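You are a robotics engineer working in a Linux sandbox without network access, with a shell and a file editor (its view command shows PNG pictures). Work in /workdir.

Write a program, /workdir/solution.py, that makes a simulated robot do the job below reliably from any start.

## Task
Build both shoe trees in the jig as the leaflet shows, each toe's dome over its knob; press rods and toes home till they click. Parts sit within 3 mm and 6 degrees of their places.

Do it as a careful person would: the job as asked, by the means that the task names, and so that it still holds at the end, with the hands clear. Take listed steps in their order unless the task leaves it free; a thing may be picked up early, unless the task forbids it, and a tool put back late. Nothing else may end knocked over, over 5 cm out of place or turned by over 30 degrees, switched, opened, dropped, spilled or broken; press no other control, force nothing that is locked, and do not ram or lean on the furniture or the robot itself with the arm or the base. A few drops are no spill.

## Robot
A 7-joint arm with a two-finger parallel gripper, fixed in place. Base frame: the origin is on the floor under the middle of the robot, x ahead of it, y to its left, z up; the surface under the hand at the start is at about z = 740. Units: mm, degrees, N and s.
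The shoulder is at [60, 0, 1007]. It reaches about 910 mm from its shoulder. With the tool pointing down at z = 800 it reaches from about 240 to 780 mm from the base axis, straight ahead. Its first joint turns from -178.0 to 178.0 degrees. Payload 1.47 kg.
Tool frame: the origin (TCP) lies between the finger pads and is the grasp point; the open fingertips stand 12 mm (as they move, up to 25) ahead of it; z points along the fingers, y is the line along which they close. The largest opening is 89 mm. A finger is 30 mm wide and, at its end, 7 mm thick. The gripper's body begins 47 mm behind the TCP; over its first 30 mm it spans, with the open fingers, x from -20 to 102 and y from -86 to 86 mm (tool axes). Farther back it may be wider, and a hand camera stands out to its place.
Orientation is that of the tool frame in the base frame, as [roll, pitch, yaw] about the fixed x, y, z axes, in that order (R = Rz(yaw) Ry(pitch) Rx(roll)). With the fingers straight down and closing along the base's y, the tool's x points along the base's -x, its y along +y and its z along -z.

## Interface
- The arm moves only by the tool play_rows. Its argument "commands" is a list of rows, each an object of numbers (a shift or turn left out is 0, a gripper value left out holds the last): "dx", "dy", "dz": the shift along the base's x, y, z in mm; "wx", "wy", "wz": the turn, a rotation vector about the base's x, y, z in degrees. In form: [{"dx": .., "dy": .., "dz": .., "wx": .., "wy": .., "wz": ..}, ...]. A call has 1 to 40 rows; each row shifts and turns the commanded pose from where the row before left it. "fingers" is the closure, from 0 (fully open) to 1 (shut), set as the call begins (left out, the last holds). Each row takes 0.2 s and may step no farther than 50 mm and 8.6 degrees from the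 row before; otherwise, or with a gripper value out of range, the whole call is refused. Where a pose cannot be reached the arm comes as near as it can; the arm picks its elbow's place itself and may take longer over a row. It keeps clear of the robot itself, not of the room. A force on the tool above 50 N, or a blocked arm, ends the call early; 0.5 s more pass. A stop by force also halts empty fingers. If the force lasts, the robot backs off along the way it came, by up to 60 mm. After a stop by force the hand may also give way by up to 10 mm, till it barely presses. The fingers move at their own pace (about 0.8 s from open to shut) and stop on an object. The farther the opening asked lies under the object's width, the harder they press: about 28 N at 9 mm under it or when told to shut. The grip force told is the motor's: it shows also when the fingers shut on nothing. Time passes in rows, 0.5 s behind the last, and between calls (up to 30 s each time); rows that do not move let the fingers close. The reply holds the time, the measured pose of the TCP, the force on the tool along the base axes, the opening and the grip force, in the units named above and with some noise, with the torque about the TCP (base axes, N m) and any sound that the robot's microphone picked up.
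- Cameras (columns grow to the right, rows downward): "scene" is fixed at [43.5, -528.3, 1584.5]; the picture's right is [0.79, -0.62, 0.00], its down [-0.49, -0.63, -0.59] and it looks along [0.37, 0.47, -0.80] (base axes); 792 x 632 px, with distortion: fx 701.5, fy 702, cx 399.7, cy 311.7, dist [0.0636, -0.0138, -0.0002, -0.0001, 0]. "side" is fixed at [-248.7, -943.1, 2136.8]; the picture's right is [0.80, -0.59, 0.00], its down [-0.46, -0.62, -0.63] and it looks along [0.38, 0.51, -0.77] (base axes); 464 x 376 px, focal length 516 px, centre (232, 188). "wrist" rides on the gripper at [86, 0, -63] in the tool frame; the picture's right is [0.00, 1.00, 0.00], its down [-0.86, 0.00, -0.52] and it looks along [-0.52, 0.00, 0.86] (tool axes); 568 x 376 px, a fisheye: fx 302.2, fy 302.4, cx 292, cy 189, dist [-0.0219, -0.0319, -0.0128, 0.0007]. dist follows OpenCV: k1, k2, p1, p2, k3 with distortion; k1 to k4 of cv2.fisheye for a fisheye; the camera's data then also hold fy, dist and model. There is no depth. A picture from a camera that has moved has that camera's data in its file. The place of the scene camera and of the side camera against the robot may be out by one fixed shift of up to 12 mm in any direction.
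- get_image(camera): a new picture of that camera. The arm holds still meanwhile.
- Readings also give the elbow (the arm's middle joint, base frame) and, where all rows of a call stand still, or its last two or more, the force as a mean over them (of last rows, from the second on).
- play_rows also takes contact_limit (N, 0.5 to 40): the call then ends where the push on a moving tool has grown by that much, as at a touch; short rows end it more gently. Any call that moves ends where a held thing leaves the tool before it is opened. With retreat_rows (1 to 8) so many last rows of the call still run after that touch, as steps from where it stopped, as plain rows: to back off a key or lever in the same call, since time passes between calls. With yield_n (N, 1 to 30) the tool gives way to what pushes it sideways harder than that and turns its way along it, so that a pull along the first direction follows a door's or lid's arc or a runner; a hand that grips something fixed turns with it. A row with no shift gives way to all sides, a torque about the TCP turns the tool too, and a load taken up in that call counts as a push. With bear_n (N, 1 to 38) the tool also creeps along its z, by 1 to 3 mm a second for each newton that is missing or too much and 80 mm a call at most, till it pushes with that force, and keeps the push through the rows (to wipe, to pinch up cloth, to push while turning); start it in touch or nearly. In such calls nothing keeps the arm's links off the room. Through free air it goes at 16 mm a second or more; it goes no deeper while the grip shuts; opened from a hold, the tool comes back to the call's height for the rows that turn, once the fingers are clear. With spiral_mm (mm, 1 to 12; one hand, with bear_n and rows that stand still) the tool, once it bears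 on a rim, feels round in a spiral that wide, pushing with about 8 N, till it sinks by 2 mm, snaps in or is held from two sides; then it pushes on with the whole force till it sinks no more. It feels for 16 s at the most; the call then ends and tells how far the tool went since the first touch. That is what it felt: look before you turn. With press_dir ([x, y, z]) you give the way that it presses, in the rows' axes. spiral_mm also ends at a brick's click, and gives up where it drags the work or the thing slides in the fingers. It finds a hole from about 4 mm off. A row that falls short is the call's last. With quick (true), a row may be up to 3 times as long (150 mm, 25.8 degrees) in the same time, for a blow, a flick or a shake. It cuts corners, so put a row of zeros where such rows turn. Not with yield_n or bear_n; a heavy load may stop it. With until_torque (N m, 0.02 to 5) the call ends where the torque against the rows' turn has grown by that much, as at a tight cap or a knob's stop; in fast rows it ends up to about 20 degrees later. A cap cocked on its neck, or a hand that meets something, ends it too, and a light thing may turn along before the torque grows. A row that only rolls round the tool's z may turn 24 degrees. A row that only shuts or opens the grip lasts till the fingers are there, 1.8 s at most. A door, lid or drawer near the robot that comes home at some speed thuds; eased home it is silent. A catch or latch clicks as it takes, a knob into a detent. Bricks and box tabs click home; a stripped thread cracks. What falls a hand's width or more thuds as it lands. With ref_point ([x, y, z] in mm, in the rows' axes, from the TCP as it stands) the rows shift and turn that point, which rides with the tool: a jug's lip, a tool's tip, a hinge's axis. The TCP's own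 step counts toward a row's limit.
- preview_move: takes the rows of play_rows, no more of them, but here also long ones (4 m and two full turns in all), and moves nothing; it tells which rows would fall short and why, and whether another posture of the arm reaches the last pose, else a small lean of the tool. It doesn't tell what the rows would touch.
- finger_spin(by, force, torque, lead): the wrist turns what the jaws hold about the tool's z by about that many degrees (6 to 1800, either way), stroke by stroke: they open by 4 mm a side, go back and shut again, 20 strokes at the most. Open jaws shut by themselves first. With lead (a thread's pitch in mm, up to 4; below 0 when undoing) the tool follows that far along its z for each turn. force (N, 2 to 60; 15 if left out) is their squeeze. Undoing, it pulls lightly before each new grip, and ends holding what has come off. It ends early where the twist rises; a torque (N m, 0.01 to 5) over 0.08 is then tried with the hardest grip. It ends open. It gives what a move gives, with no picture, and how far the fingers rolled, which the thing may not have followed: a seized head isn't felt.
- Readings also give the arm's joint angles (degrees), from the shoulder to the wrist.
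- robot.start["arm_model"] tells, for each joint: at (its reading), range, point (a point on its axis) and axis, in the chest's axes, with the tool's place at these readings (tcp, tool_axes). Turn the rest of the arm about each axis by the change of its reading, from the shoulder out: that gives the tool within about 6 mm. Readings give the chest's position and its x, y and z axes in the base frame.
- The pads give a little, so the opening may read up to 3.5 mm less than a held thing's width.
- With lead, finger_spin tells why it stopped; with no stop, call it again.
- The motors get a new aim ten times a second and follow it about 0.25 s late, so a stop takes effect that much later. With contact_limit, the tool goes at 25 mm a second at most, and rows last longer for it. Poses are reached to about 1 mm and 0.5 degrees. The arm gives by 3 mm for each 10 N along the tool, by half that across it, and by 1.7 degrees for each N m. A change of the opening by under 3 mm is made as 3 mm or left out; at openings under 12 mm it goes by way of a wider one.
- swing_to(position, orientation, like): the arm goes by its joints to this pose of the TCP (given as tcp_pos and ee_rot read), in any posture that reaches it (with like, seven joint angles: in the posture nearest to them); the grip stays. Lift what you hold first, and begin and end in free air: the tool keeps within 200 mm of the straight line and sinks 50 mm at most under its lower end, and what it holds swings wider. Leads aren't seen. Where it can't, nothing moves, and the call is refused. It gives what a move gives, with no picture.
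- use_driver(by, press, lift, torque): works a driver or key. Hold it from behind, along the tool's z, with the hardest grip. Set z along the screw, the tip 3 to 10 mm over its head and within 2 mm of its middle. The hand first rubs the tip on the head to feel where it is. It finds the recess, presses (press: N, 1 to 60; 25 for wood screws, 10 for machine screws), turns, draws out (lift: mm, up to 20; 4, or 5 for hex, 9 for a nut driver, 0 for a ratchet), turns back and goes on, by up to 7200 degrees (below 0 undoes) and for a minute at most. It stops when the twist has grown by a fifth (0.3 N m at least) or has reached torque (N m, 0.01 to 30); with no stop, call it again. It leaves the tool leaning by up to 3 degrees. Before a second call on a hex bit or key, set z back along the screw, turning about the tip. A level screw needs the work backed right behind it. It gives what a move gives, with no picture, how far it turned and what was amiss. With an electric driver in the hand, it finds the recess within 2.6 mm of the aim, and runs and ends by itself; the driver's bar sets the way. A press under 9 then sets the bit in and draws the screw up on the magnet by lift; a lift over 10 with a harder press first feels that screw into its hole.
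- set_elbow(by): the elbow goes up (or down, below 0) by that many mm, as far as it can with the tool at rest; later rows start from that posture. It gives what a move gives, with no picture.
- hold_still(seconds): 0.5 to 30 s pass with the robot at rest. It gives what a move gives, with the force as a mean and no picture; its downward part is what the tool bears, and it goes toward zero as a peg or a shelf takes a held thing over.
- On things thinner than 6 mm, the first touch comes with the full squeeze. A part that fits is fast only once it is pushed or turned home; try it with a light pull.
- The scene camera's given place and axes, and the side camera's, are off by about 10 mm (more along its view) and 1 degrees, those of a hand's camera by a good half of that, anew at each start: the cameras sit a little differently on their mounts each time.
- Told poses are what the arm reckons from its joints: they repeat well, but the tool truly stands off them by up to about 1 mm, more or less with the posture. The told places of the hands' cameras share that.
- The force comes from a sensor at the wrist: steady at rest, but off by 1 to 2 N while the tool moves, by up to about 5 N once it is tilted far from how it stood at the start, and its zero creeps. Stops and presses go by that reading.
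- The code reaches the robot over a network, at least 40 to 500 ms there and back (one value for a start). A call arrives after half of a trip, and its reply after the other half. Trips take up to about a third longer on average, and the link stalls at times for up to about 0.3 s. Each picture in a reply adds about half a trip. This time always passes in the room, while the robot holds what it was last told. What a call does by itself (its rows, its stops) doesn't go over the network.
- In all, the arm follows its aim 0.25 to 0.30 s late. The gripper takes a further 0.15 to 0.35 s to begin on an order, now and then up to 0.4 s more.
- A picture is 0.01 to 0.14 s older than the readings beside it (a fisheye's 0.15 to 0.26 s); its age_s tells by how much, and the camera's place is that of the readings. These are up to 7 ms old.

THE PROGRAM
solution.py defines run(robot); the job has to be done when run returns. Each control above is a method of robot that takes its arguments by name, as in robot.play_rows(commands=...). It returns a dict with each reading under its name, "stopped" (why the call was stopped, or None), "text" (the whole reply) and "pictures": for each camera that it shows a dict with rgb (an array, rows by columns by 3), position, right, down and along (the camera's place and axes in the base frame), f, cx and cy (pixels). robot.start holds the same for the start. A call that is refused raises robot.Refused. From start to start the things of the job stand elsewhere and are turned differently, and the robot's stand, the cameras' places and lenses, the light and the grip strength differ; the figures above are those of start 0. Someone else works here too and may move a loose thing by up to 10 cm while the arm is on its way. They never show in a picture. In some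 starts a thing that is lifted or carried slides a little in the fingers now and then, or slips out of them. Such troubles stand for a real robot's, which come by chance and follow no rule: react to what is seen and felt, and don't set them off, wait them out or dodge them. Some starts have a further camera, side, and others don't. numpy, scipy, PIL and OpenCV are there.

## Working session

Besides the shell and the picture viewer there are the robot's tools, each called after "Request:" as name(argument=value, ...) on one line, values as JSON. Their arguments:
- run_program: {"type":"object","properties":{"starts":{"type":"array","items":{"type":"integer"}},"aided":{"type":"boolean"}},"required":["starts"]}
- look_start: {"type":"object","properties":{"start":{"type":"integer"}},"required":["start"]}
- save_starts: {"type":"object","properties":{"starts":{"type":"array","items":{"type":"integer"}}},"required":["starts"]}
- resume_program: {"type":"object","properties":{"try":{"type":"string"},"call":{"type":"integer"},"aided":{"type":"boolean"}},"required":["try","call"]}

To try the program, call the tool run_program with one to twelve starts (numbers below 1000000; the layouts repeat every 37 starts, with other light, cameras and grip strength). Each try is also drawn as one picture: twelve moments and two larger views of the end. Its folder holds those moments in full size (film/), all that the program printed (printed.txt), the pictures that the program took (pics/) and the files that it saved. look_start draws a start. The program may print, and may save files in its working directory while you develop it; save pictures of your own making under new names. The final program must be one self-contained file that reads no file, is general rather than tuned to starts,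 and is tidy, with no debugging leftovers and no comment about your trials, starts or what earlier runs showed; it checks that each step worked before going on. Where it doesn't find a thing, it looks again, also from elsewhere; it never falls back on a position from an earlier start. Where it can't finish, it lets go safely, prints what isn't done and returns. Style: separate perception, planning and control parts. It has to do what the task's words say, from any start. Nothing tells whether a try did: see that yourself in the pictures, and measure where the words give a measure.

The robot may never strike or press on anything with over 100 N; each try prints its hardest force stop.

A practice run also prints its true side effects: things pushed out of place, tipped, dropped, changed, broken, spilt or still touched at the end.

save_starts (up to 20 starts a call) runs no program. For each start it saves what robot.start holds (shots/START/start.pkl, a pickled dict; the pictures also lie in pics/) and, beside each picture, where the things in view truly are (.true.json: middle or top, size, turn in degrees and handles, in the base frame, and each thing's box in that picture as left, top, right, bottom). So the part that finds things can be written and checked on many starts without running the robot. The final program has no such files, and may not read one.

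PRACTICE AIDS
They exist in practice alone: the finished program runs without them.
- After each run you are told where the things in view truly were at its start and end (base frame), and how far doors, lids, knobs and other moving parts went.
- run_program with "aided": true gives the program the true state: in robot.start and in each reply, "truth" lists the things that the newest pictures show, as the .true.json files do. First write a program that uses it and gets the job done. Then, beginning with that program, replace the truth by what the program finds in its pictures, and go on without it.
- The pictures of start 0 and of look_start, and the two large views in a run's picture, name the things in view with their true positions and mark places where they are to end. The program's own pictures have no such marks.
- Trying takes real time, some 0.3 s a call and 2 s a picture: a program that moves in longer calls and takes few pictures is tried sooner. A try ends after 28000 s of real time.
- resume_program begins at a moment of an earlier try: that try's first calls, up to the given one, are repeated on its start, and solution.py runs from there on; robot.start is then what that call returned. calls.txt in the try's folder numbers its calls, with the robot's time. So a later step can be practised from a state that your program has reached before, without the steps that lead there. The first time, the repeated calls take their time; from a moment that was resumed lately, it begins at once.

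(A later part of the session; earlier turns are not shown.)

```bash
cd /workdir && cat src/e_control.py; cat dev/log.py dev/x_drop.py dev/build.py dev/tr.sh dev/show.py dev/S.py dev/ed.py dev/t_plan.py
```

```text
# ======================================================================================
# Control
# ======================================================================================

class Trouble(Exception):
    """A step did not go as planned, and may be tried again."""


class Stuck(Exception):
    """The job cannot go on."""


STILL = np.zeros(6)


def step_between(start, end):
    return np.r_[(end - start)[:3, 3], rotation_between(start, end)]


def stepped(pose, step):
    return moved(turned_about(pose, pose[:3, 3], step[3:]), step[:3])


class Hand:
    """Moves the robot, and keeps its latest readings and the pose that it was last sent to."""

    def __init__(self, robot):
        self.robot = robot
        self.mount_error = np.eye(4)
        self.clicks = 0
        self.gripped_at = None     # the opening at which a thing was gripped, for as long as it stays put
        self._read(robot.start)

    def _read(self, reply, aim=None):
        """Takes in a reply. The aim is what the rows add up to, where that is known; readings in free air improve it."""
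        self.reply = reply
        self.pose = frame(Rotation.from_euler('xyz', reply['ee_rot'], degrees=True).as_matrix(), reply['tcp_pos'])
        self.joints = np.array(reply['joint angles'])
        self.opening = reply['gripper_width']
        self.force = np.array(reply['ft_force'])
        self.clicks += 'snap' in str(reply.get('heard'))
        if self.gripped_at and ('left the tool' in str(reply.get('stopped')) or abs(self.opening - self.gripped_at) > 2.5):
            self.gripped_at = None
        if aim is None or distance(aim[:3, 3], self.pose[:3, 3]) > 15:
            self.aim, self._readings = self.pose, 1
        else:
            self.aim = aim
        return reply

    def rows(self, steps, **options):
        """Plays steps (shift and rotation vector each), in as many calls as it takes; tells why it stopped."""
        for first in range(0, len(steps), 40):
            batch = steps[first:first + 40]
            rows = [dict(zip(('dx', 'dy', 'dz', 'wx', 'wy', 'wz'), map(float, step))) for step in batch]
            reply = self.robot.play_rows(commands=rows, **options)
            as_told = not reply['stopped'] and not {'bear_n', 'yield_n'} & set(options)
            self._read(reply, functools.reduce(stepped, batch, self.aim) if as_told else None)
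            if reply['stopped']:
                break
        return self.reply['stopped']

    def follow(self, poses, stride=40.0, swing=7.5, **options):
        """Goes along closely spaced poses, easing in and out; the stride and the swing are a row's most."""
        poses = [self.aim, *poses]
        steps = [step_between(a, b) for a, b in zip(poses, poses[1:])]
        effort = np.cumsum([0] + [max(np.linalg.norm(s[:3]) / stride, np.linalg.norm(s[3:]) / swing) + 1e-6 for s in steps])
        pace = np.ones(int(np.ceil(effort[-1])) + 1)
        pace[[0, -1]] = 0.5
        stations = [self.aim]
        for at in np.cumsum(pace) / pace.sum() * effort[-1]:
            k = min(np.searchsorted(effort, at), len(steps)) - 1
            stations.append(stepped(poses[k], steps[k] * (at - effort[k]) / (effort[k + 1] - effort[k])))
        return self.rows([step_between(a, b) for a, b in zip(stations, stations[1:])] + [STILL], **options)

    def line(self, pose, stride=20.0, **options):
        return self.follow([pose], stride, **options)

    def trust_reading(self):
        """After a move through free air, the measured pose tells of the aim, give or take the joints' play."""
        self._readings = min(self._readings + 1, 5) if distance(self.aim[:3, 3], self.pose[:3, 3]) < 1.8 else 1
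        self.aim = stepped(self.aim, step_between(self.aim, self.pose) / self._readings)

    def feel(self, pose, stride, limit=4.0):
        """Goes straight to a pose, or as far as a touch; tells whether it was stopped."""
        return bool(self.line(pose, stride, contact_limit=limit))

    def press(self, force, depth):
        """Pushes straight down, till a click, the force or the depth, and eases off.

        The arm bends aside under load, so each step also takes the tool back to the line that it began on.
        """
        start, aim, clicks = self.pose, self.aim, self.clicks
        for _ in range(40):
            if self.clicks > clicks or self.force[2] > force or start[2, 3] - self.pose[2, 3] > depth:
                break
            step = 0.8 * step_between(self.pose, start)
            step[2] = -np.clip((force + 1 - self.force[2]) / 3, 0.5, 1.8)
            if self.rows([step]):
                break
        self.line(moved(aim, (self.pose[2, 3] - start[2, 3]) * Z), 3)

    def set_opening(self, opening):
        self.gripped_at = None
        self.rows([STILL] * 3, fingers=float(np.clip(1 - opening / 88.8, 0, 1)))

    def grip(self, width):
        """Shuts the fingers; tells whether they stop on something of this width."""
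        self.set_opening(0)
        if -5 < self.opening - width < 3:
            self.gripped_at = self.opening
        return bool(self.gripped_at)

    def is_empty(self):
        """Whether fingers that were told to shut have nothing between them, once they have had the time."""
        if not self.gripped_at:
            self.rows([STILL] * 6)
        return self.opening < 2.5

    def swing(self, pose, joints):
        """Goes by the joints into a posture; tells whether the robot found a way there."""
        try:
            self._read(self.robot.swing_to(position=pose[:3, 3].tolist(), orientation=roll_pitch_yaw(pose), like=joints.tolist()))
        except self.robot.Refused:
            return False
        return not self.reply['stopped']

    def picture(self, camera='wrist'):
        data = self.robot.get_image(camera=camera)['pictures'][camera]
        return Picture(data, self.pose, self.opening, self.mount_error) if camera == 'wrist' else Picture(data)
import pickle as _pk, sys as _sys, time as _tm
np.set_printoptions(suppress=True,precision=1,linewidth=220)
_LOG=[]; _W={}; _OUT=open('trace.txt','w',buffering=1)
def _p(*a): print(f"{_W['w'].hand.reply['t']:.0f}" if 'w' in _W and hasattr(_W['w'],'hand') else '',*a,file=_OUT)
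_print=print
def print(*a,**k):
    _print(*a,**k)
    if 'file' not in k: _p('##',*a)
def _stack():
    f=_sys._getframe(2); n=[]
    while f:
        if f.f_code.co_name[0] not in '_<' and f.f_code.co_name!='run': n.append(f.f_code.co_name)
        if f.f_code.co_name=='run': break
        f=f.f_back
    return n
def _wrap(c,n,after=None,before=None):
    o=getattr(c,n) if c else globals()[n]
    def _f(*a,**k):
        if before: before(*a,**k)
        try: r=o(*a,**k)
        except Trouble as e:
            if n in('travel',): _p('  !travel',e,a[1][:3,3],a[1][:3,2].round(2))
            raise
        if after: after(r,*a,**k)
        return r
    setattr(c,n,_f) if c else globals().__setitem__(n,_f)
_wrap(Scout,'__init__',before=lambda s,r:_W.update(w=s))
_gi=None
def _pic(r,h,camera='wrist'):
    w=_W['w']; d=_W['last']; tr=d.get('truth'); d=dict(d['pictures'][camera]); d['rgb']=cv2.imencode('.png',np.asarray(d['rgb']))[1]
    _LOG.append(dict(tag='<'.join(_stack()[:3]),t=h.reply['t'],data=d,tool=h.pose if camera=='wrist' else None,opening=h.opening,mount=h.mount_error,truth=tr,table=w.table,
        things=[(t.shape.name,t.pose,t.where) for t in w.things],load=w.load and (w.load.shape.name,w.load.pose)))
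    if tr and w.load:
        c=apply(h.pose@w.load.pose,w.load.shape.centre); T=tr['things'] if isinstance(tr,dict) else tr
        T=[t for t in T if w.load.shape.name in t['name'].replace('spring ferrule','ferrule')]
        if T:
            t=min(T,key=lambda t:distance(t['centre'],c)); _p('   truth-est(tool)',(np.array(t['centre'])-c)@h.pose[:3,:3],'tilt',t.get('tilt'),round(angle_between((h.pose@w.load.pose)[:3,2],Z),1))
def _picb(h,camera='wrist'):
    if not hasattr(h.robot,'_patched'):
        class R:
            _patched=1
            def __init__(s,r): s.r=r
            def __getattr__(s,n): return getattr(s.r,n)
            def get_image(s,**k): _W['last']=s.r.get_image(**k); return _W['last']
        h.robot=R(h.robot)
_wrap(Hand,'picture',_pic,_picb)
def _rows(r,h,steps,**k):
    st=_stack(); rp=h.reply
    if r or rp.get('heard') or 'press' in st[:1] or 'set_opening' in st[:1] and k.get('fingers')==1:
        _p('  ','<'.join([s for s in st if s not in('line','follow')][:2]),h.pose[:3,3],'F',h.force,'w',h.opening,(r or '').replace("the force on the tool changed by as much as was asked; the commanded pose now lies on the row's line, as far along as the tool got",'TOUCH')[:150],rp.get('heard',''),h.joints.round() if r and 'blocked' in r else '')
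_wrap(Hand,'rows',_rows)
_wrap(Hand,'swing',lambda r,h,*a:_p('   swing',r,h.joints.round()) if not r else None)
def _ref(r,pictures,shape,*a,**k):
    st=_stack()
    if st[0] in('confirm','inspect','measure_load'): _p(f'  #{len(_LOG)-1}','<'.join(st[:2]),shape.name,r[1].values,round(r[1].support,2),r[1].sought)
_wrap(None,'refine',_ref)
_wrap(None,'explain',lambda r,*a:_p('   explain',r[0].shape.name,r[0].centre,r[0].pose[2,:3].round(1),round(r[1],2)) if r[1]>0.3 else None)
_wrap(None,'calibrate',lambda r,*a:_p('cal',r[2].values[:6],round(r[2].support,2)))
_wrap(Scout,'travel')
_wrap(Handler,'approach',before=lambda w,th,tr:_p('approach',th.shape.name,th.centre,'cost',round(tr.cost,1),'final',tr.final,'w',tr.grip.width,'z',tr.tool[:3,2].round(1)))
_wrap(Handler,'put_down',before=lambda w,tool:_p('put_down',(tool@w.load.pose)[:3,3],(tool@w.load.pose)[2,:3].round(1),'z',tool[:3,2].round(1)))
def _ins(r,w,base,place): _p(' inserted',(inverse(base.pose@place)@w.load_pose())[:3,3],'w',w.hand.opening,'tilt',round(angle_between(w.load_pose()[:3,2],Z),1))
_wrap(Builder,'insert',_ins)
_run=run
def run(robot):
    t0=_tm.process_time()
    try: _run(robot)
    finally:
        _p('END cpu',round(_tm.process_time()-t0)); _pk.dump(_LOG,open('log.pkl','wb'))
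_wrap(Handler,'drag',before=lambda w,th:_p('drag',th.shape.name,th.centre))
import random as _rnd
_D=dict(armed=False); _follow=Hand.follow
def _dfollow(h,poses,stride=40.0,swing=7.5,**k):
    w=_W['w']
    if not (_D['armed'] and w.load and h.gripped_at and len(poses)>5 and _rnd.random()<0.6): return _follow(h,poses,stride,swing,**k)
    _D['armed']=False
    L=np.cumsum([0]+[distance(a[:3,3],b[:3,3]) for a,b in zip(poses,poses[1:])]); n=max(1,int(np.searchsorted(L,_rnd.uniform(0.15,1)*L[-1])))
    _follow(h,poses[:n],stride,swing,**k); _p('DROP',w.load.shape.name,apply(inverse(w.jig.pose)@w.load_pose(),w.load.shape.centre))
    h.set_opening(min(88,h.opening+8)); h.rows([STILL]*3,fingers=1.0); _D['n']=len(_LOG)
    return 'left the tool'
Hand.follow=_dfollow
def _fm(r,w,near=None):
    if 'n' in _D:
        n=_D.pop('n'); seen={}
        for e in _LOG[n:]:
            tr=e['truth']; 
            for t in (tr['things'] if isinstance(tr,dict) else tr) or []:
                nm=t['name'].split()[-1].replace('block',t['name'].split()[0])
                if nm in('heel','toe','rod','spring','ferrule') and not any(k.shape.name==nm and k.where!='loose' and distance(k.centre,t['centre'])<12 for k in w.things) and (t.get('tilt',0)>3 or nm=='heel' or t['centre'][2]>750):
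                    seen[nm,tuple(np.round(np.array(t['centre'])/3))]=t
        for (nm,_),t in seen.items():
            if nm==_D['name']: _p('LANDED',nm,apply(inverse(w.jig.pose),t['centre']),'tilt',t.get('tilt'),'found' if any(k.shape.name==nm and distance(k.centre,t['centre'])<10 for k in w.things) else 'NOT FOUND','pics',n,len(_LOG))
_wrap(Scout,'find_missing',_fm)
_bi=Builder.build_in
def _build(b,shape,base,place):
    _D.update(armed=_rnd.random()<_D['p'],name=shape.name)
    c=apply(base.pose@place,(0,0,0))
    below={SPRING:ROD,FERRULE:SPRING,TOE:FERRULE}.get(shape)
    if below and sum(distance(t.centre[:2],c[:2])<(20 if shape is TOE else 6) for t in b.known(below,'built in'))<(2 if shape is TOE else 1): _D['armed']=True; skip=True
    else: skip=False
    try:
        if skip:
            return
        _bi(b,shape,base,place)
    except Stuck as e:
        print('STUCK',e); PARTS[shape].count-=max(0,b.missing(shape))
        for t in b.known(shape,'loose')[:1]:
            if 'could not' in str(e): t.where='fixed'
        if b.load: b.hand.set_opening(80); b.load=None
Builder.build_in=_build; _D['p']=0.75
import glob,sys
def source(extra=None,parts=None):
    s=''.join(open(f).read() for f in sorted(glob.glob('/workdir/src/?_*.py')) if parts is None or f.split('/')[-1][0] in parts)
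    return s+('\n\n'+open(extra).read() if extra else '')
if __name__=='__main__':
    open('/workdir/solution.py','w').write(source(sys.argv[1] if len(sys.argv)>1 else None))
#!/bin/bash
# tr.sh START FROM_TIME [TO_TIME]
d=$(ls -d runs/*_start$1 | tail -1); awk -v a=$2 -v b=${3:-99999} '$1>=a && $1<=b' $d/trace.txt | grep -v "press<\|take_stock" | sed 's/stopped in row [0-9]*: //; s/; the commanded pose is now the measured one//; s/  */ /g' | cut -c1-${W:-150}
import sys; sys.path.insert(0,'/workdir/dev')
from S import *
SH={s.name:s for s in (HEEL,TOE,ROD,SPRING,FERRULE,JIG,RACK,LEAFLET,PEDESTAL)}
def raw(run):
    if not run.startswith('runs') and not run.startswith('/'): run=sorted(glob.glob(f'/workdir/runs/*_start{run}'))[-1]
    return pickle.load(open(run+'/log.pkl','rb'))
def pic_of(e):
    d=dict(e['data']); d['rgb']=cv2.imdecode(d['rgb'],1)
    return Picture(d,e['tool'],e['opening'],e['mount']) if e['tool'] is not None else Picture(d)
def things_of(e): return [Thing(SH[n],p,w) for n,p,w in e['things']]
def drawn(e,over=True):
    p=pic_of(e); items=[(t.shape,t.pose) for t in things_of(e)[1:] if p.has_view_of(t.centre) and t.shape not in (JIG,LEAFLET)]
    if e['load']: items.append((SH[e['load'][0]],e['tool']@e['load'][1]))
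    return draw(p,items if over else [])
if __name__=='__main__':
    L=raw(sys.argv[1]); idx=eval(sys.argv[2]) if len(sys.argv)>2 else range(len(L)); cols=int(sys.argv[3]) if len(sys.argv)>3 else 4
    crop=int(sys.argv[4]) if len(sys.argv)>4 else 90
    mont([drawn(L[i],len(sys.argv)<6)[:,crop:568-crop] for i in idx],'/workdir/out/m1.png',cols,labels=[f"{i} {L[i]['tag']}" for i in idx])
import sys,glob,json,pickle,time; sys.path.insert(0,'/workdir/dev')
import build
open('/workdir/dev/_sol.py','w').write(build.source())
from _sol import *
import _sol
from mont import mont
from truth import truth,start
np.set_printoptions(suppress=True,precision=2,linewidth=200)
def draw(pic,items,k=1,gain=1.0):
    im=cv2.resize(np.clip(pic.rgb[...,::-1]*gain,0,255).astype(np.uint8),None,fx=k,fy=k,interpolation=cv2.INTER_CUBIC)
    cs=cv2.findContours(cv2.resize(1-pic.clear,None,fx=k,fy=k,interpolation=0),cv2.RETR_LIST,cv2.CHAIN_APPROX_NONE)[0]; cv2.drawContours(im,cs,-1,(90,0,90),1)
    for shape,pose in items:
        P=model_edges(shape,apply(inverse(pose),pic.eye))[0]
        for u in pic.project(apply(pose,P)): cv2.circle(im,tuple((((u+.5)*k-.5)*16).astype(int)),10,(0,255,0),-1,cv2.LINE_AA,4)
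    return im
def tool_of(r): return frame(Rotation.from_euler('xyz',r['ee_rot'],degrees=True).as_matrix(),r['tcp_pos'])
def sub(p,a,b,n=1):
    p='/workdir/src/'+p if '/' not in p else p
    s=open(p).read(); assert a in s,(p,a); open(p,'w').write(s.replace(a,b) if n==0 else s.replace(a,b,n))
def between(p,a,b,new):
    p='/workdir/src/'+p if '/' not in p else p
    s=open(p).read(); i=s.index(a); j=s.index(b,i) if b else len(s); open(p,'w').write(s[:i]+new+s[j:])
# offline chain of plans for toes and heels from the true start states
import sys; sys.path.insert(0,'/workdir/dev')
from show import *
import glob
def chain(s,shape=TOE):
    L=raw(str(s)); st=pickle.load(open(sorted(glob.glob('/workdir/shots/*/start.pkl'))[0],'rb'))
    arm=ArmModel(st); router=Router(arm)
    e=[e for e in L if e['tag'].startswith('approach') and sum(n=='ferrule' and w=='built in' for n,p,w in e['things'])==4][0]
    T=things_of(e); table=e['table']
    for heel in [t for t in T if t.shape is HEEL]:
        goal=heel.pose@shift(0,0,57); n=0
        while True:
            t0=time.time()
            P=lambda wo=None:Planner(arm,Obstacles([t for t in T if t is not wo]),table,[])
            plans=[(p,t) for t in T if t.shape is TOE and t.where=='loose' and (p:=P(t).transfer(t,30,goal,38.5))]
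            if not plans: print(s,'no plan'); return
            tr,th=min(plans,key=lambda p:p[0].cost); T.remove(th); held=inverse(tr.tool)@th.pose
            tool=goal@inverse(held) if tr.final else P().stopover(TOE,held,tr.grip,th.centre,goal,38.5)
            balls=np.vstack([hand_balls(tr.grip.width),balls_of(TOE,held)]); c=apply(held,TOE.centre)
            a,b=arm.solve(np.array([moved(tr.tool,30*Z),moved(tool,(38.5 if tr.final else 30)*Z)]))
            t1=time.time(); way=router.route(a,b,Obstacles(T),balls,c); t2=time.time()
            if way is None: print(s,'no way'); return
            ps=arm.forward(way)[0]; cs=ps[:,:3,:3]@c+ps[:,:3,3]; ed=np.array([inside_by(table,p) for p in cs])
            print(s,'cost %.1f'%tr.cost,'final' if tr.final else 'rest %s'%(tool@held)[2,:3].round(1),'edge %d min %d -> %d'%(ed[0],ed.min(),ed[-1]),'top %d'%(cs[:,2].max()-740),'len %d'%np.linalg.norm(np.diff(cs,axis=0),axis=1).sum(),'cpu %.1f %.1f'%(t1-t0,t2-t1))
            T.append(Thing(TOE,tool@held,'built in' if tr.final else 'loose')); n+=1
            if tr.final or n>5: break
for s in sys.argv[1:]: chain(s)
```

```bash
cd /workdir && cat src/f_job.py
```

```text
# ======================================================================================
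# The job
# ======================================================================================

@dataclass
class Part:
    """How a kind of part is built in."""
    shape: Shape
    count: int
    lift: float                # so far up it is clear of where it stood
    entry: float               # so far over its place it meets what it goes into
    slack: tuple               # how far it may shift along, and turn about, the tool's axes in the fingers
    top: tuple = None          # where it is pressed home, if it clicks


PARTS = {part.shape: part for part in (
    Part(HEEL, 2, 30, 34.5, (4, 1.5, 5, 2, 6, 3)),
    Part(ROD, 4, 35, 25.5, (0.3, 1, 0.3, 0.5, 0.3, 0.01), (0, 0, ROD_LENGTH / 2)),
    Part(SPRING, 4, 50, 83.5, (0.3, 1, 0.3, 0.5, 0.3, 0.01)),
    Part(FERRULE, 4, 25, 38.5, (0.3, 1, 0.3, 0.5, 0.3, 0.01)),
    Part(TOE, 2, 30, 26.5, (4, 1.5, 5, 2, 6, 3), (0, -9, 126)))}
HOVER = 12.0                   # a part is looked at from this far over its entry
REACH = 950.0                  # nothing farther from the shoulder can be one of the job's things
SAG = 25.0                     # a part that has slipped may hang this much farther out of the fingers


@dataclass
class Load:
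    """What the hand holds."""
    shape: Shape
    grip: Grip
    pose: np.ndarray           # in the tool frame


class Scout:
    """Takes the hand through free air, looks with its camera, and keeps track of what stands where."""

    def __init__(self, robot):
        self.hand = Hand(robot)
        self.arm = ArmModel(robot.start)
        self.router = Router(self.arm)
        self.things = [Thing(PEDESTAL, shift(*self.arm.shoulder), 'fixed')]
        self.table = self.jig = self.load = None
        self.failed = []

    def known(self, shape, *wheres):
        return [thing for thing in self.things if thing.shape is shape and (not wheres or thing.where in wheres)]

    def others(self, without=None):
        return [thing for thing in self.things if thing is not without]

    def missing(self, shape):
        count = PARTS[shape].count if shape in PARTS else 1
        return count - len(self.known(shape)) - (self.load is not None and self.load.shape is shape)

    def planner(self, without=None):
        return Planner(self.arm, Obstacles(self.others(without)), self.table, self.failed)

    def straighten_arm(self):
        """Brings the elbow back on top, from where it has wandered."""
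        joints = self.hand.joints
        if abs(joints[2]) > 12:
            upright = self.arm.solve_near(self.hand.pose[None], [joints + joints[2] * np.eye(7)[0]])[0]
            if not np.isnan(upright[0]):
                self.hand.swing(self.hand.pose, upright)

    def travel(self, pose):
        """Goes to a pose through free air."""
        hand, load, balls, carried = self.hand, self.load, hand_balls(self.hand.opening), None
        if load:
            sags = (0,) if hand.gripped_at else (0, SAG)
            balls = np.vstack([balls] + [balls_of(load.shape, shift(z=sag) @ load.pose) for sag in sags])
            carried = apply(load.pose, load.shape.centre)
        else:
            self.straighten_arm()
        goal = self.arm.solve(pose[None])[0]
        way = None if np.isnan(goal[0]) else self.router.route(hand.joints, goal, Obstacles(self.things), balls, carried)
        if way is None:
            raise Trouble('there is no clear way')
        stopped = hand.follow([*self.arm.forward(way[1:-1])[0], pose], 30.0 if load else 40.0)
        if stopped or distance(hand.pose[:3, 3], pose[:3, 3]) > 4:
            raise Trouble('it slipped in the fingers' if load and not hand.gripped_at else 'the arm was held up on its way')
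        hand.trust_reading()

    def views(self, poses, count=None):
        """Pictures from so many of the poses as can be reached with room to spare."""
        pictures = []
        for pose in poses:
            if len(pictures) != count and Obstacles(self.things).room(pose[None], hand_balls(self.hand.opening))[0] > 15:
                with contextlib.suppress(Trouble):
                    self.travel(pose)
                    pictures.append(self.hand.picture())
        return pictures

    def views_of(self, point, range_, count):
        """Pictures of a point from several sides."""
        away = heading(point - self.arm.shoulder)
        angles = itertools.product((0, 60, -60, 120, -120), (15, 35, 50))
        poses = {}
        for yaw, lean in angles:
            pose = looking_at(point, away + yaw, lean, range_)
            if yaw not in poses and not np.isnan(self.arm.solve(pose[None])[0, 0]):
                poses[yaw] = pose
        return self.views(poses.values(), count)

    def sweep(self, yaw, ahead):
        """Pictures of the whole table, along a line so far ahead of the jig."""
        away = heading(-self.jig.pose[:, 1])
        return self.views([looking_at(apply(self.jig.pose, (x, -ahead, 0)), away + yaw, 30, 440) for x in range(-400, 401, 200)])

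    def start_posture(self, pose):
        """Goes from the posture that the arm came in to one with the elbow on top."""
        joints = self.hand.joints
        upright = np.array([[joints[0], 3, joints[2], 85, 0, 90, joints[6]],
                            [joints[0] + joints[2], 3, 0, 85, 0, 90, joints[6] / 2]])
        if not self.hand.swing(pose, self.arm.solve(pose[None])[0]):
            for posture, tool in zip(upright, self.arm.forward(upright)[0]):
                self.hand.swing(tool, posture)

    def sight_jig(self):
        """Roughly finds the jig, with the fixed cameras or else by looking all round; ends over it."""
        def best_of(pictures):
            found = [find for find in map(find_jig, pictures) if find and find[1].support > 0.4]
            return max(found, key=lambda find: find[1].edges)[0] if found else None

        hand, shoulder = self.hand, self.arm.shoulder
        hand.line(moved(hand.pose, (1130 - hand.pose[2, 3]) * Z), 40)
        fixed = [camera for camera in hand.robot.start['pictures'] if camera != 'wrist']
        jig = best_of([Picture(hand.robot.start['pictures'][camera]) for camera in fixed])
        away = heading(hand.pose[:3, 3] - shoulder if jig is None else -jig[:, 1])
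        spots = [(*apply(shift(*shoulder) @ turn(Z, away + yaw), (500, 0, 0))[:2], TABLE_Z) for yaw in (0, 45, -45, 90, -90)]
        self.start_posture(looking_at(spots[0] if jig is None else jig[:3, 3], away, 30, 440))
        for spot in spots:
            if jig is None:
                jig = best_of(self.views_of(np.array(spot), 440, 1) + [hand.picture(camera) for camera in fixed])
        if jig is None:
            raise Stuck('the jig was not found')
        self.jig = Thing(JIG, jig, 'fixed')

    def calibrate(self, pictures):
        self.hand.mount_error, self.jig.pose, fit = calibrate(pictures, self.jig.pose, self.hand.mount_error)
        if fit.support < 0.5:
            raise Stuck('the jig was not made out')
        for picture in pictures:
            picture.correct(self.hand.mount_error)

    def survey(self):
        """Finds everything on the table, and how the hand's camera sits."""
        self.sight_jig()
        self.things.append(self.jig)
        wide = self.sweep(0, 0)
        self.calibrate(wide)
        self.table = find_table(wide)
        if self.table is None:
            raise Stuck('the table was not made out')
        self.take_stock(wide)
        self.find_missing()
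        away = heading(-self.jig.pose[:, 1])
        close = self.views([looking_at(apply(self.jig.pose, 25 * Z), away + yaw, lean, 240)
                            for yaw, lean in ((-125, 0), (-65, 10), (0, 30), (0, 0), (65, 10), (125, 0))])
        self.calibrate(wide + close)
        for thing in self.things:
            if thing.where == 'loose':
                self.confirm(thing, wide + close)

    def confirm(self, thing, pictures, spreads=None, reaches=(8, 4, 2), edges=12):
        """Improves a thing's pose by the pictures; tells whether it is there, or None if too few of its edges show."""
        views = [picture for picture in pictures if picture.has_view_of(thing.centre)]
        if not views:
            return None
        shape, others = thing.shape, self.others(thing)
        pose, fit = refine(views, shape, thing.pose, spreads or shape.freedom(thing.pose), reaches, others)
        if not spreads and fit.support < 0.85:
            anew = refine(views, shape, shape.settled(thing.pose), shape.freedom(thing.pose), (14, *reaches), others)
            pose, fit = anew if anew[1].support > fit.support + 0.1 else (pose, fit)
        if fit.sought < edges:
            return None
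        if fit.support < 0.55:
            return False
        for other in self.things:
            if thing.shape is RACK and other.where == 'racked':
                other.pose = pose @ inverse(thing.pose) @ other.pose
        thing.pose = pose
        return True

    def forget(self, thing):
        self.things = [other for other in self.others(thing) if thing.shape is not RACK or other.where != 'racked']

    def take_stock(self, pictures):
        """Forgets the loose things that the pictures show to be gone, and adds the missing ones that they show."""
        for thing in self.things:
            if thing.where == 'loose' and self.confirm(thing, pictures) is False:
                self.forget(thing)
        leaflet = find_leaflet(pictures, self.jig.pose) if self.missing(LEAFLET) else None
        if leaflet is not None:
            self.things.append(Thing(LEAFLET, leaflet, 'fixed'))
        rack = find_rack(pictures, self.things[1:], self.table) if self.missing(RACK) else None
        if rack:
            self.things.append(rack)
            for shape in (ROD, SPRING):
                likely = sorted(racked(shape, rack.pose), key=lambda thing: -presence(pictures, thing))
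                self.things += likely[:self.missing(shape)]
        for shapes in ([HEEL, TOE], [FERRULE]) + ([ROD], [SPRING]) * (not self.missing(RACK)):
            if any(map(self.missing, shapes)):
                for thing in find_things(pictures, shapes, self.things[1:], self.table):
                    if self.missing(thing.shape) and distance(thing.centre, self.arm.shoulder) < REACH:
                        self.things.append(thing)

    def find_missing(self, near=None):
        """Looks again, first near a point and then all over the table, till nothing is missing."""
        looks = [functools.partial(self.sweep, yaw, ahead) for yaw, ahead in ((0, 60), (45, -60), (-45, 0))]
        if near is not None:
            looks.insert(0, functools.partial(self.views_of, np.r_[near[:2], TABLE_Z], 300, 2))
        for look in looks:
            if any(map(self.missing, (LEAFLET, RACK, *PARTS))):
                self.take_stock(look())


class Handler(Scout):
    """Takes things up and puts them down."""

    def load_pose(self):
        return self.hand.pose @ self.load.pose

    def inspect(self):
        """Sees how the load sits in the fingers; gives the picture, with the load blanked out."""
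        hand, load = self.hand, self.load
        picture = hand.picture()
        near, far = (refine([picture], load.shape, self.load_pose(), PARTS[load.shape].slack, reaches, axes=hand.pose)
                     for reaches in ((4, 2), (14, 8, 4, 2)))
        pose, fit = far if far[1].support > max(0.7, near[1].support + 0.05) else near
        if fit.support > 0.6:
            load.pose = inverse(hand.pose) @ pose
        elif load.grip.fits and not load.shape.round:
            hand.gripped_at = None
        if not hand.gripped_at:
            raise Trouble('it slipped in the fingers')
        picture.clear[picture.covered(Thing(load.shape, self.load_pose()).solids, 4)] = 0
        return picture

    def approach(self, thing, transfer):
        """Goes near a thing and looks at it; gives the tool's pose for the grip, or None if the plan is out of date."""
        before = thing.pose
        self.hand.set_opening(transfer.grip.opening)
        self.travel(transfer.tool @ shift(z=-BACK_OFF))
        pictures = [self.hand.picture()]
        for rack in self.known(RACK) * (thing.where == 'racked'):
            if self.confirm(rack, pictures) is False:
                self.forget(rack)
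                raise Trouble('the rack is not where it was')
        if not self.confirm(thing, pictures, (1.5, 1.5, 0.3, 0.3, 0.3, 0.01) if thing.where == 'racked' else None):
            self.forget(thing)
            raise Trouble('it is not where it was')
        tool = thing.pose @ inverse(before) @ transfer.tool
        change = step_between(transfer.tool, tool)
        return tool if np.linalg.norm(change[:3]) < 5 and np.linalg.norm(change[3:]) < 9 else None

    def take(self, thing, tool, grip):
        """Closes in on a thing, grips it and lifts it clear; failing that, leaves it where it was."""
        hand = self.hand
        hand.line(tool @ shift(z=10 - BACK_OFF))
        hand.trust_reading()
        if hand.feel(tool @ shift(z=-5), 5, 6) or hand.feel(tool, 1.5):
            hand.line(moved(hand.aim, 0.5 * Z))
        self.forget(thing)
        gripping, in_hand = hand.aim, inverse(hand.pose) @ thing.pose
        seen = Thing(thing.shape, thing.pose)
        there = (self.confirm(seen, [hand.picture()], (2, 2, 0.3, 0.3, 0.3, 2), (6, 3, 2)) is not False
                 and distance(seen.centre, thing.centre) < 3 and distance(hand.pose[:3, 3], tool[:3, 3]) < 3.5)
        if there and hand.grip(grip.width):
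            hand.line(moved(gripping, PARTS[thing.shape].lift * Z), 10)
            if hand.gripped_at:
                self.load = Load(thing.shape, grip, in_hand)
                self.inspect()
                return
            if not hand.is_empty():
                hand.feel(gripping, 1.5)
        hand.set_opening(grip.opening)
        hand.line(hand.aim @ shift(z=-BACK_OFF))
        if thing.where == 'racked':
            self.things.append(thing)
        raise Trouble('it did not stay between the fingers' if there else 'it was not between the fingers')

    def release(self, where):
        """Lets the load go where it is and backs away."""
        thing = Thing(self.load.shape, self.load_pose(), where)
        self.hand.set_opening(self.load.grip.opening)
        self.load = None
        self.things.append(thing)
        self.hand.line(self.hand.aim @ shift(z=-BACK_OFF))
        return thing

    def put_down(self, tool):
        """Sets the load on the table, where it would be with the tool at this pose."""
        hand, place = self.hand, tool @ self.load.pose
        leeway = 0 if hand.gripped_at else SAG
        self.travel(moved(tool, (30 + leeway) * Z))
        if hand.gripped_at:
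            self.inspect()
        tool = place @ inverse(self.load.pose)
        if not hand.feel(moved(tool, 6 * Z), 5, 5):
            hand.feel(moved(tool, -8 * Z), 1)
        if hand.gripped_at and hand.pose[2, 3] > tool[2, 3] + 10:
            self.failed.append(tool)
            raise Trouble('something is in the way on the table')
        sure = hand.gripped_at
        thing = self.release('loose')
        thing.pose = thing.shape.settled(thing.pose)
        if not sure:
            self.forget(thing)
            self.find_missing(thing.centre)

    def put_away(self):
        """Lets go of the load on a free part of the table."""
        tool = self.planner().parking(self.load.shape, self.load.pose, self.load.grip, self.hand.pose[:3, 3])
        if tool is None:
            raise Trouble('there is no place to put it down')
        self.put_down(tool)

    def drag(self, thing):
        """Pulls a thing that cannot be gripped into the open, with the shut fingertips on its top."""
        if not self.confirm(thing, self.views_of(thing.centre, 220, 2)):
            self.forget(thing)
            raise Trouble('it is not where it was')
        hand, plan = self.hand, self.planner(thing).dragging(thing)
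        if plan is None:
            raise Trouble('the hand cannot get at it')
        tool, pull = plan
        self.failed.append(tool)
        hand.set_opening(0)
        self.travel(moved(tool, 20 * Z))
        if hand.feel(moved(tool, -12 * Z), 1.2):
            hand.line(moved(hand.aim, pull), 4, bear_n=5, press_dir=[0, 0, -1])
        hand.line(moved(hand.aim, 30 * Z), 10)
        self.forget(thing)
        self.find_missing(thing.centre + pull / 2)

    def fetch(self, shape, goal):
        """Ends with a part of this shape in the hand, gripped so that it can go to the goal."""
        lift, rise = PARTS[shape].lift, PARTS[shape].entry + HOVER
        for _ in range(10):
            if not self.known(shape, 'loose', 'racked'):
                self.find_missing()
            things = self.known(shape, 'loose', 'racked')
            if not things:
                raise Stuck(f'no more {shape.name}s are to be found')
            plans = [(plan, thing) for thing in things if (plan := self.planner(thing).transfer(thing, lift, goal, rise))]
            if not plans:
                self.drag(min(things, key=lambda thing: distance(thing.centre, self.arm.shoulder)))
                continue
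            transfer, thing = min(plans, key=lambda plan: plan[0].cost)
            self.failed.append(transfer.tool)        # till it has worked
            tool = self.approach(thing, transfer)
            if tool is not None:
                self.take(thing, tool, transfer.grip)
            self.failed.pop()
            if tool is None:
                continue
            if transfer.final:
                return
            tool = self.planner().stopover(shape, self.load.pose, transfer.grip, thing.centre, goal, rise)
            if tool is None:
                raise Trouble('there is no place to put it down for a new grip')
            self.put_down(tool)
        raise Trouble('no fit grip was reached')


class Builder(Handler):
    """Builds parts in, one at a time."""

    def insert(self, base, place):
        """Lowers the load into its place, given in the frame of what it goes into, till it touches bottom."""
        hand, load = self.hand, self.load
        entry = PARTS[load.shape].entry
        costs, tools = self.planner().leaving(load.shape, load.pose, load.grip, [base.pose @ place], entry + HOVER)
        if np.isinf(costs[0]) or not load.grip.fits:
            self.put_away()
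            raise Trouble('it cannot be built in as it is gripped')
        place = inverse(base.pose) @ tools[0] @ load.pose
        closing = unit(tools[0, :3, 1] * (1, 1, 0))

        def tool_at(height, along=0, across=0):
            return moved(base.pose @ place @ inverse(load.pose), height * Z + along * np.cross(closing, Z) + across * closing)

        self.travel(tool_at(entry + HOVER))
        for aside in SEARCH:
            picture = self.inspect()
            if load.shape is not TOE:
                self.confirm(base, [picture], (2, 2, 0.2, 0.1, 0.1, 2), (5, 3, 2), edges=55)
            hand.line(tool_at(entry + HOVER - 3, *aside), 5)
            hand.trust_reading()
            if not hand.feel(tool_at(entry - 9, *aside), 1.2) and not hand.feel(tool_at(7, *aside), 4):
                hand.feel(tool_at(-6, *aside), 1.2)
            if (self.load_pose() - base.pose @ place)[2, 3] < entry - 7 or hand.is_empty():
                return
            hand.line(tool_at(entry + HOVER), 5)
        raise Trouble('it did not go in')

    def stands(self, thing):
        """Whether a thing is seen at its pose; failing that from here, it is looked at from other sides."""
        spreads = (1, 1, 2, 0.5, 0.5, 0.01 if thing.shape.round else 2)
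        return bool(self.confirm(thing, [self.hand.picture()], spreads, (5, 3, 2))
                    or self.confirm(thing, self.views_of(thing.centre, 190, 2), spreads, (5, 3, 2)))

    def press_home(self, thing):
        """Presses on a part's top with the shut fingertips."""
        hand = self.hand
        tool = self.planner(thing).pressing(apply(thing.pose, PARTS[thing.shape].top), hand.pose)
        if tool is None:
            raise Trouble('its top is out of reach')
        hand.set_opening(0)
        self.travel(moved(tool, 25 * Z))
        if hand.feel(moved(tool, 8 * Z), 4) or hand.feel(moved(tool, -4 * Z), 1.2):
            hand.press(40, hand.pose[2, 3] - tool[2, 3] + 2)
        hand.line(moved(tool, 50 * Z), 10)

    def build_in(self, shape, base, place):
        """Gets a part into its place, whatever goes wrong on the way."""
        hand, part, thing, clicks = self.hand, PARTS[shape], None, self.hand.clicks
        for attempt in range(10):
            try:
                if attempt:
                    self.recover()
                if thing is None:
                    if not self.load:
                        self.fetch(shape, base.pose @ place)
                    clicks = hand.clicks
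                    self.insert(base, place)
                    if part.top and hand.gripped_at:
                        hand.press(16, (self.load_pose() - base.pose @ place)[2, 3] + 5)
                    thing = self.release('built in')
                    thing.pose = base.pose @ place
                if not self.stands(thing):
                    self.forget(thing)
                    thing = None
                    raise Trouble('it is not seen in its place')
                if part.top and hand.clicks == clicks:
                    self.press_home(thing)
                    if hand.clicks == clicks:
                        raise Trouble('it did not click')
                return
            except Trouble as trouble:
                print(f'Trouble with a {shape.name}: {trouble}.')
        raise Stuck(f'a {shape.name} could not be built in')

    def recover(self):
        """Comes clear after a mishap, puts down what has slipped in the fingers, and finds what has gone astray."""
        hand = self.hand
        near = hand.pose[:3, 3]
        if self.load and hand.is_empty():
            self.load = None
        hand.feel(moved(hand.aim, 30 * Z), 5, 10)
        if self.load and not hand.gripped_at:
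            self.put_away()
        if not self.load:
            self.find_missing(near)

    def withdraw(self):
        """Lets go of what is held, and takes the hand well clear of the work."""
        if self.load and self.hand.is_empty():
            self.load = None
        for _ in range(3):
            with contextlib.suppress(Trouble):
                if self.load:
                    self.put_away()
                self.travel(looking_at(apply(self.jig.pose, 100 * Z), heading(-self.jig.pose[:, 1]), 40, 380))
                return self.hand.set_opening(88.8)


# Where to try in turn for a part's place: offsets along the pads, where a part can slide, and across them.
SEARCH = [(0, 0), (0, 0), (2, 0), (-2, 0), (4, 0), (-4, 0), (0, 2), (0, -2), (6, 0), (-6, 0), (8, 0), (-8, 0),
          (2.5, 2), (-2.5, -2), (2.5, -2), (-2.5, 2)]


def run(robot):
    builder = Builder(robot)
    stages = {'heels': (HEEL, 0), 'rods': (ROD, 29.0), 'springs': (SPRING, SPRING_LENGTH / 2),
              'ferrules': (FERRULE, SPRING_LENGTH + FERRULE_LENGTH / 2), 'toes': (TOE, SPRING_LENGTH + FERRULE_LENGTH)}
    undone = list(stages)
    try:
        builder.survey()
        for name, (shape, height) in stages.items():
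            if shape is HEEL:
                places = [(builder.jig, shift(x, 0, PLATE_HEIGHT + HEEL_HEIGHT)) for x in (-SOCKET_X, SOCKET_X)]
            else:
                sides = (-HOLE_X, HOLE_X) if shape.round else (0,)
                places = [(heel, shift(x, 0, height)) for heel in builder.known(HEEL, 'built in') for x in sides]
            for base, place in places:
                builder.build_in(shape, base, place)
            undone.remove(name)
        if not all(map(builder.stands, builder.known(TOE, 'built in'))):
            undone.append('toes')
            raise Stuck('a toe is no longer seen in its place')
    except (Stuck, robot.Refused) as trouble:
        print(f'Stopped, as {trouble}. Not done: the {", ".join(undone)}.')
    else:
        print('Both shoe trees are built.')
    if builder.jig:
        builder.withdraw()
```

```bash
cd /workdir && for s in 43 52 53 54; do echo "== $s"; grep -h "DROP\|LANDED\|STUCK\|END" runs/022_start$s/trace.txt | sed 's/  */ /g' | cut -c1-120; done; ls runs | tail -20; nproc
```

```text
== 43
72 DROP heel [112.6 -13.5 118. ]
86 LANDED heel [207.3 -65.6 19.9] tilt 69 found pics 13 15
86 LANDED heel [390. 141.8 33.8] tilt 0 found pics 13 15
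634 DROP rod [ 90. 1.4 197.4]
650 LANDED rod [159.2 19.9 3.1] tilt 90 found pics 83 85
1350 DROP spring [-146.1 -25. 189.2]
1368 LANDED spring [-144.9 -25.6 21.1] tilt 0 found pics 157 159
1480 DROP spring [-220.1 -48.7 133. ]
1496 LANDED spring [-240. -77.5 33.1] tilt 90 NOT FOUND pics 172 174
1496 LANDED spring [-144.9 -25.6 21.1] tilt 0 found pics 172 174
2022 ## STUCK a spring could not be built in
2047 DROP ferrule [-265.5 42.2 139.1]
2064 LANDED ferrule [-243.7 75.5 6.1] tilt 90 found pics 280 282
2373 DROP ferrule [-103.5 -83.8 177.9]
2421 LANDED ferrule [-215.9 -38.5 34.1] tilt 90 NOT FOUND pics 328 339
2421 LANDED ferrule [-80.8 22.3 91.1] tilt 180 NOT FOUND pics 328 339
2568 ## STUCK no more ferrules are to be found
2628 END cpu 122
== 52
101 DROP heel [207.3 -61.4 108.1]
136 LANDED heel [223.9 -96.5 34.6] tilt 0 found pics 19 26
316 DROP rod [ 88.9 -2. 238.5]
330 LANDED rod [128.3 106.6 2.2] tilt 90 found pics 49 51
430 DROP spring [-161.7 -44.5 183.5]
444 LANDED spring [-195. -62.1 5.3] tilt 90 found pics 65 67
581 DROP spring [-186.2 -61.7 239.1]
611 LANDED spring [-224.7 -4.1 5.2] tilt 90 found pics 85 92
679 DROP ferrule [-78.8 36.3 189. ]
750 DROP ferrule [-69.3 9.5 187.6]
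812 LANDED ferrule [ -40.9 1100.4 -735.5] tilt 90 NOT FOUND pics 110 125
939 ## STUCK no more ferrules are to be found
982 DROP toe [379.5 -6.8 41. ]
998 LANDED toe [199. 95.3 14.3] tilt 103 found pics 153 155
998 LANDED toe [360.1 1.8 14.6] tilt 103 found pics 153 155
1091 END cpu 65
== 53
157 DROP rod [-231.3 -85. 161.3]
170 LANDED rod [-315.5 -231.6 3.7] tilt 90 found pics 24 26
234 DROP rod [-133.8 -53. 243.5]
250 LANDED rod [-315.5 -231.6 3.7] tilt 90 found pics 34 36
250 LANDED rod [-96.1 -67.8 3.4] tilt 90 found pics 34 36
4016 ## STUCK a rod could not be built in
7247 DROP spring [-139. -31.5 196.9]
7265 LANDED spring [-142.7 11.5 5.4] tilt 90 found pics 789 791
7338 DROP spring [-273.9 -45.2 189.2]
7412 LANDED spring [-142.7 11.5 5.4] tilt 90 found pics 799 815
7412 LANDED spring [-231.2 -75.4 33.5] tilt 90 NOT FOUND pics 799 815
7675 DROP ferrule [-412.1 76.4 126.6]
7692 LANDED ferrule [-404.9 159.5 6.3] tilt 90 found pics 847 849
7855 DROP toe [174.7 123.5 68.9]
7872 LANDED toe [162.9 132.8 14.1] tilt 103 found pics 867 869
7872 LANDED toe [ 318.9 -118.4 14.3] tilt 103 found pics 867 869
7982 END cpu 309
== 54
152 DROP rod [-184.4 -93.2 160.2]
171 LANDED rod [-178.2 -202. 3.8] tilt 90 found pics 24 26
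288 DROP rod [ -88.2 -101.6 156.2]
304 LANDED rod [-178.2 -202. 3.8] tilt 90 found pics 39 41
304 LANDED rod [ -58. -199.3 4. ] tilt 90 found pics 39 41
2731 DROP rod [ 47.3 -32.3 254.3]
2749 LANDED rod [-72.8 -95.3 11.9] tilt 100 found pics 334 336
2904 ## STUCK a rod could not be built in
2929 DROP spring [-181.9 -68.2 169.8]
2946 LANDED spring [-210. -3.3 5.6] tilt 90 found pics 357 359
3020 DROP spring [-289.3 -76.9 152.4]
3108 LANDED spring [-210. -3.3 5.6] tilt 90 found pics 367 384
3108 LANDED spring [-287.9 -76.8 49.5] tilt 0 NOT FOUND pics 367 384
3971 ## STUCK a spring could not be built in
4429 DROP ferrule [-128.6 96.3 190.6]
4443 LANDED ferrule [-182.4 24.2 6.6] tilt 90 found pics 642 644
4513 DROP ferrule [-96. 134. 190.4]
4528 LANDED ferrule [-182.4 24.2 6.6] tilt 90 found pics 652 654
4528 LANDED ferrule [-49.4 107.6 6.8] tilt 90 found pics 652 654
5007 DROP toe [253.7 52.9 69.3]
5096 LANDED toe [ 23.3 -136.4 15.2] tilt 103 found pics 733 750
5096 LANDED toe [221.4 30.4 15.4] tilt 103 found pics 733 750
5289 END cpu 238
017_start14
017_start22
017_start24
017_start7
018_start1
018_start22
019_start1
019_start22
020_start39
020_start42
020_start43
020_start45
020_start46
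020_start48
020_start49
020_start50
022_start43
022_start52
022_start53
022_start54
2
```

```bash
cd /workdir && for d in runs/017_* runs/020_*; do echo "== $d"; cat $d/printed.txt | head -12; done
```

```text
== runs/017_start1
Both shoe trees are built.
== runs/017_start14
Trouble with a heel: it slipped in the fingers.
Trouble with a toe: it is not where it was.
Both shoe trees are built.
== runs/017_start22
Both shoe trees are built.
== runs/017_start24
Trouble with a toe: it slipped in the fingers.
Trouble with a toe: none was found.
Trouble with a toe: none was found.
Trouble with a toe: none was found.
Trouble with a toe: none was found.
Trouble with a toe: none was found.
Trouble with a toe: none was found.
Trouble with a toe: none was found.
Trouble with a toe: none was found.
Trouble with a toe: none was found.
Trouble with a toe: none was found.
Stopped, as a toe could not be built in. Not done: the toes.
== runs/017_start7
Trouble with a heel: it slipped in the fingers.
Trouble with a ferrule: it was not between the fingers.
Both shoe trees are built.
== runs/020_start39
Both shoe trees are built.
== runs/020_start42
Trouble with a toe: the arm was held up on its way.
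Trouble with a toe: it cannot be built in as it is gripped.
Both shoe trees are built.
== runs/020_start43
Traceback (most recent call last):
  File "solution.py", line 1898, in run
    try: _run(robot)
         ~~~~^^^^^^^
  File "solution.py", line 1811, in run
    builder.survey()
    ~~~~~~~~~~~~~~^^
  File "solution.py", line 1489, in survey
== runs/020_start45
Trouble with a heel: it was not between the fingers.
Trouble with a rod: it slipped in the fingers.
solution.py:1400: UserWarning: Gimbal lock detected. Setting third angle to zero since it is not possible to uniquely determine all angles.
  self.hand.swing(self.hand.pose, upright)
Both shoe trees are built.
== runs/020_start46
Both shoe trees are built.
== runs/020_start48
Both shoe trees are built.
== runs/020_start49
Both shoe trees are built.
== runs/020_start50
Both shoe trees are built.
```

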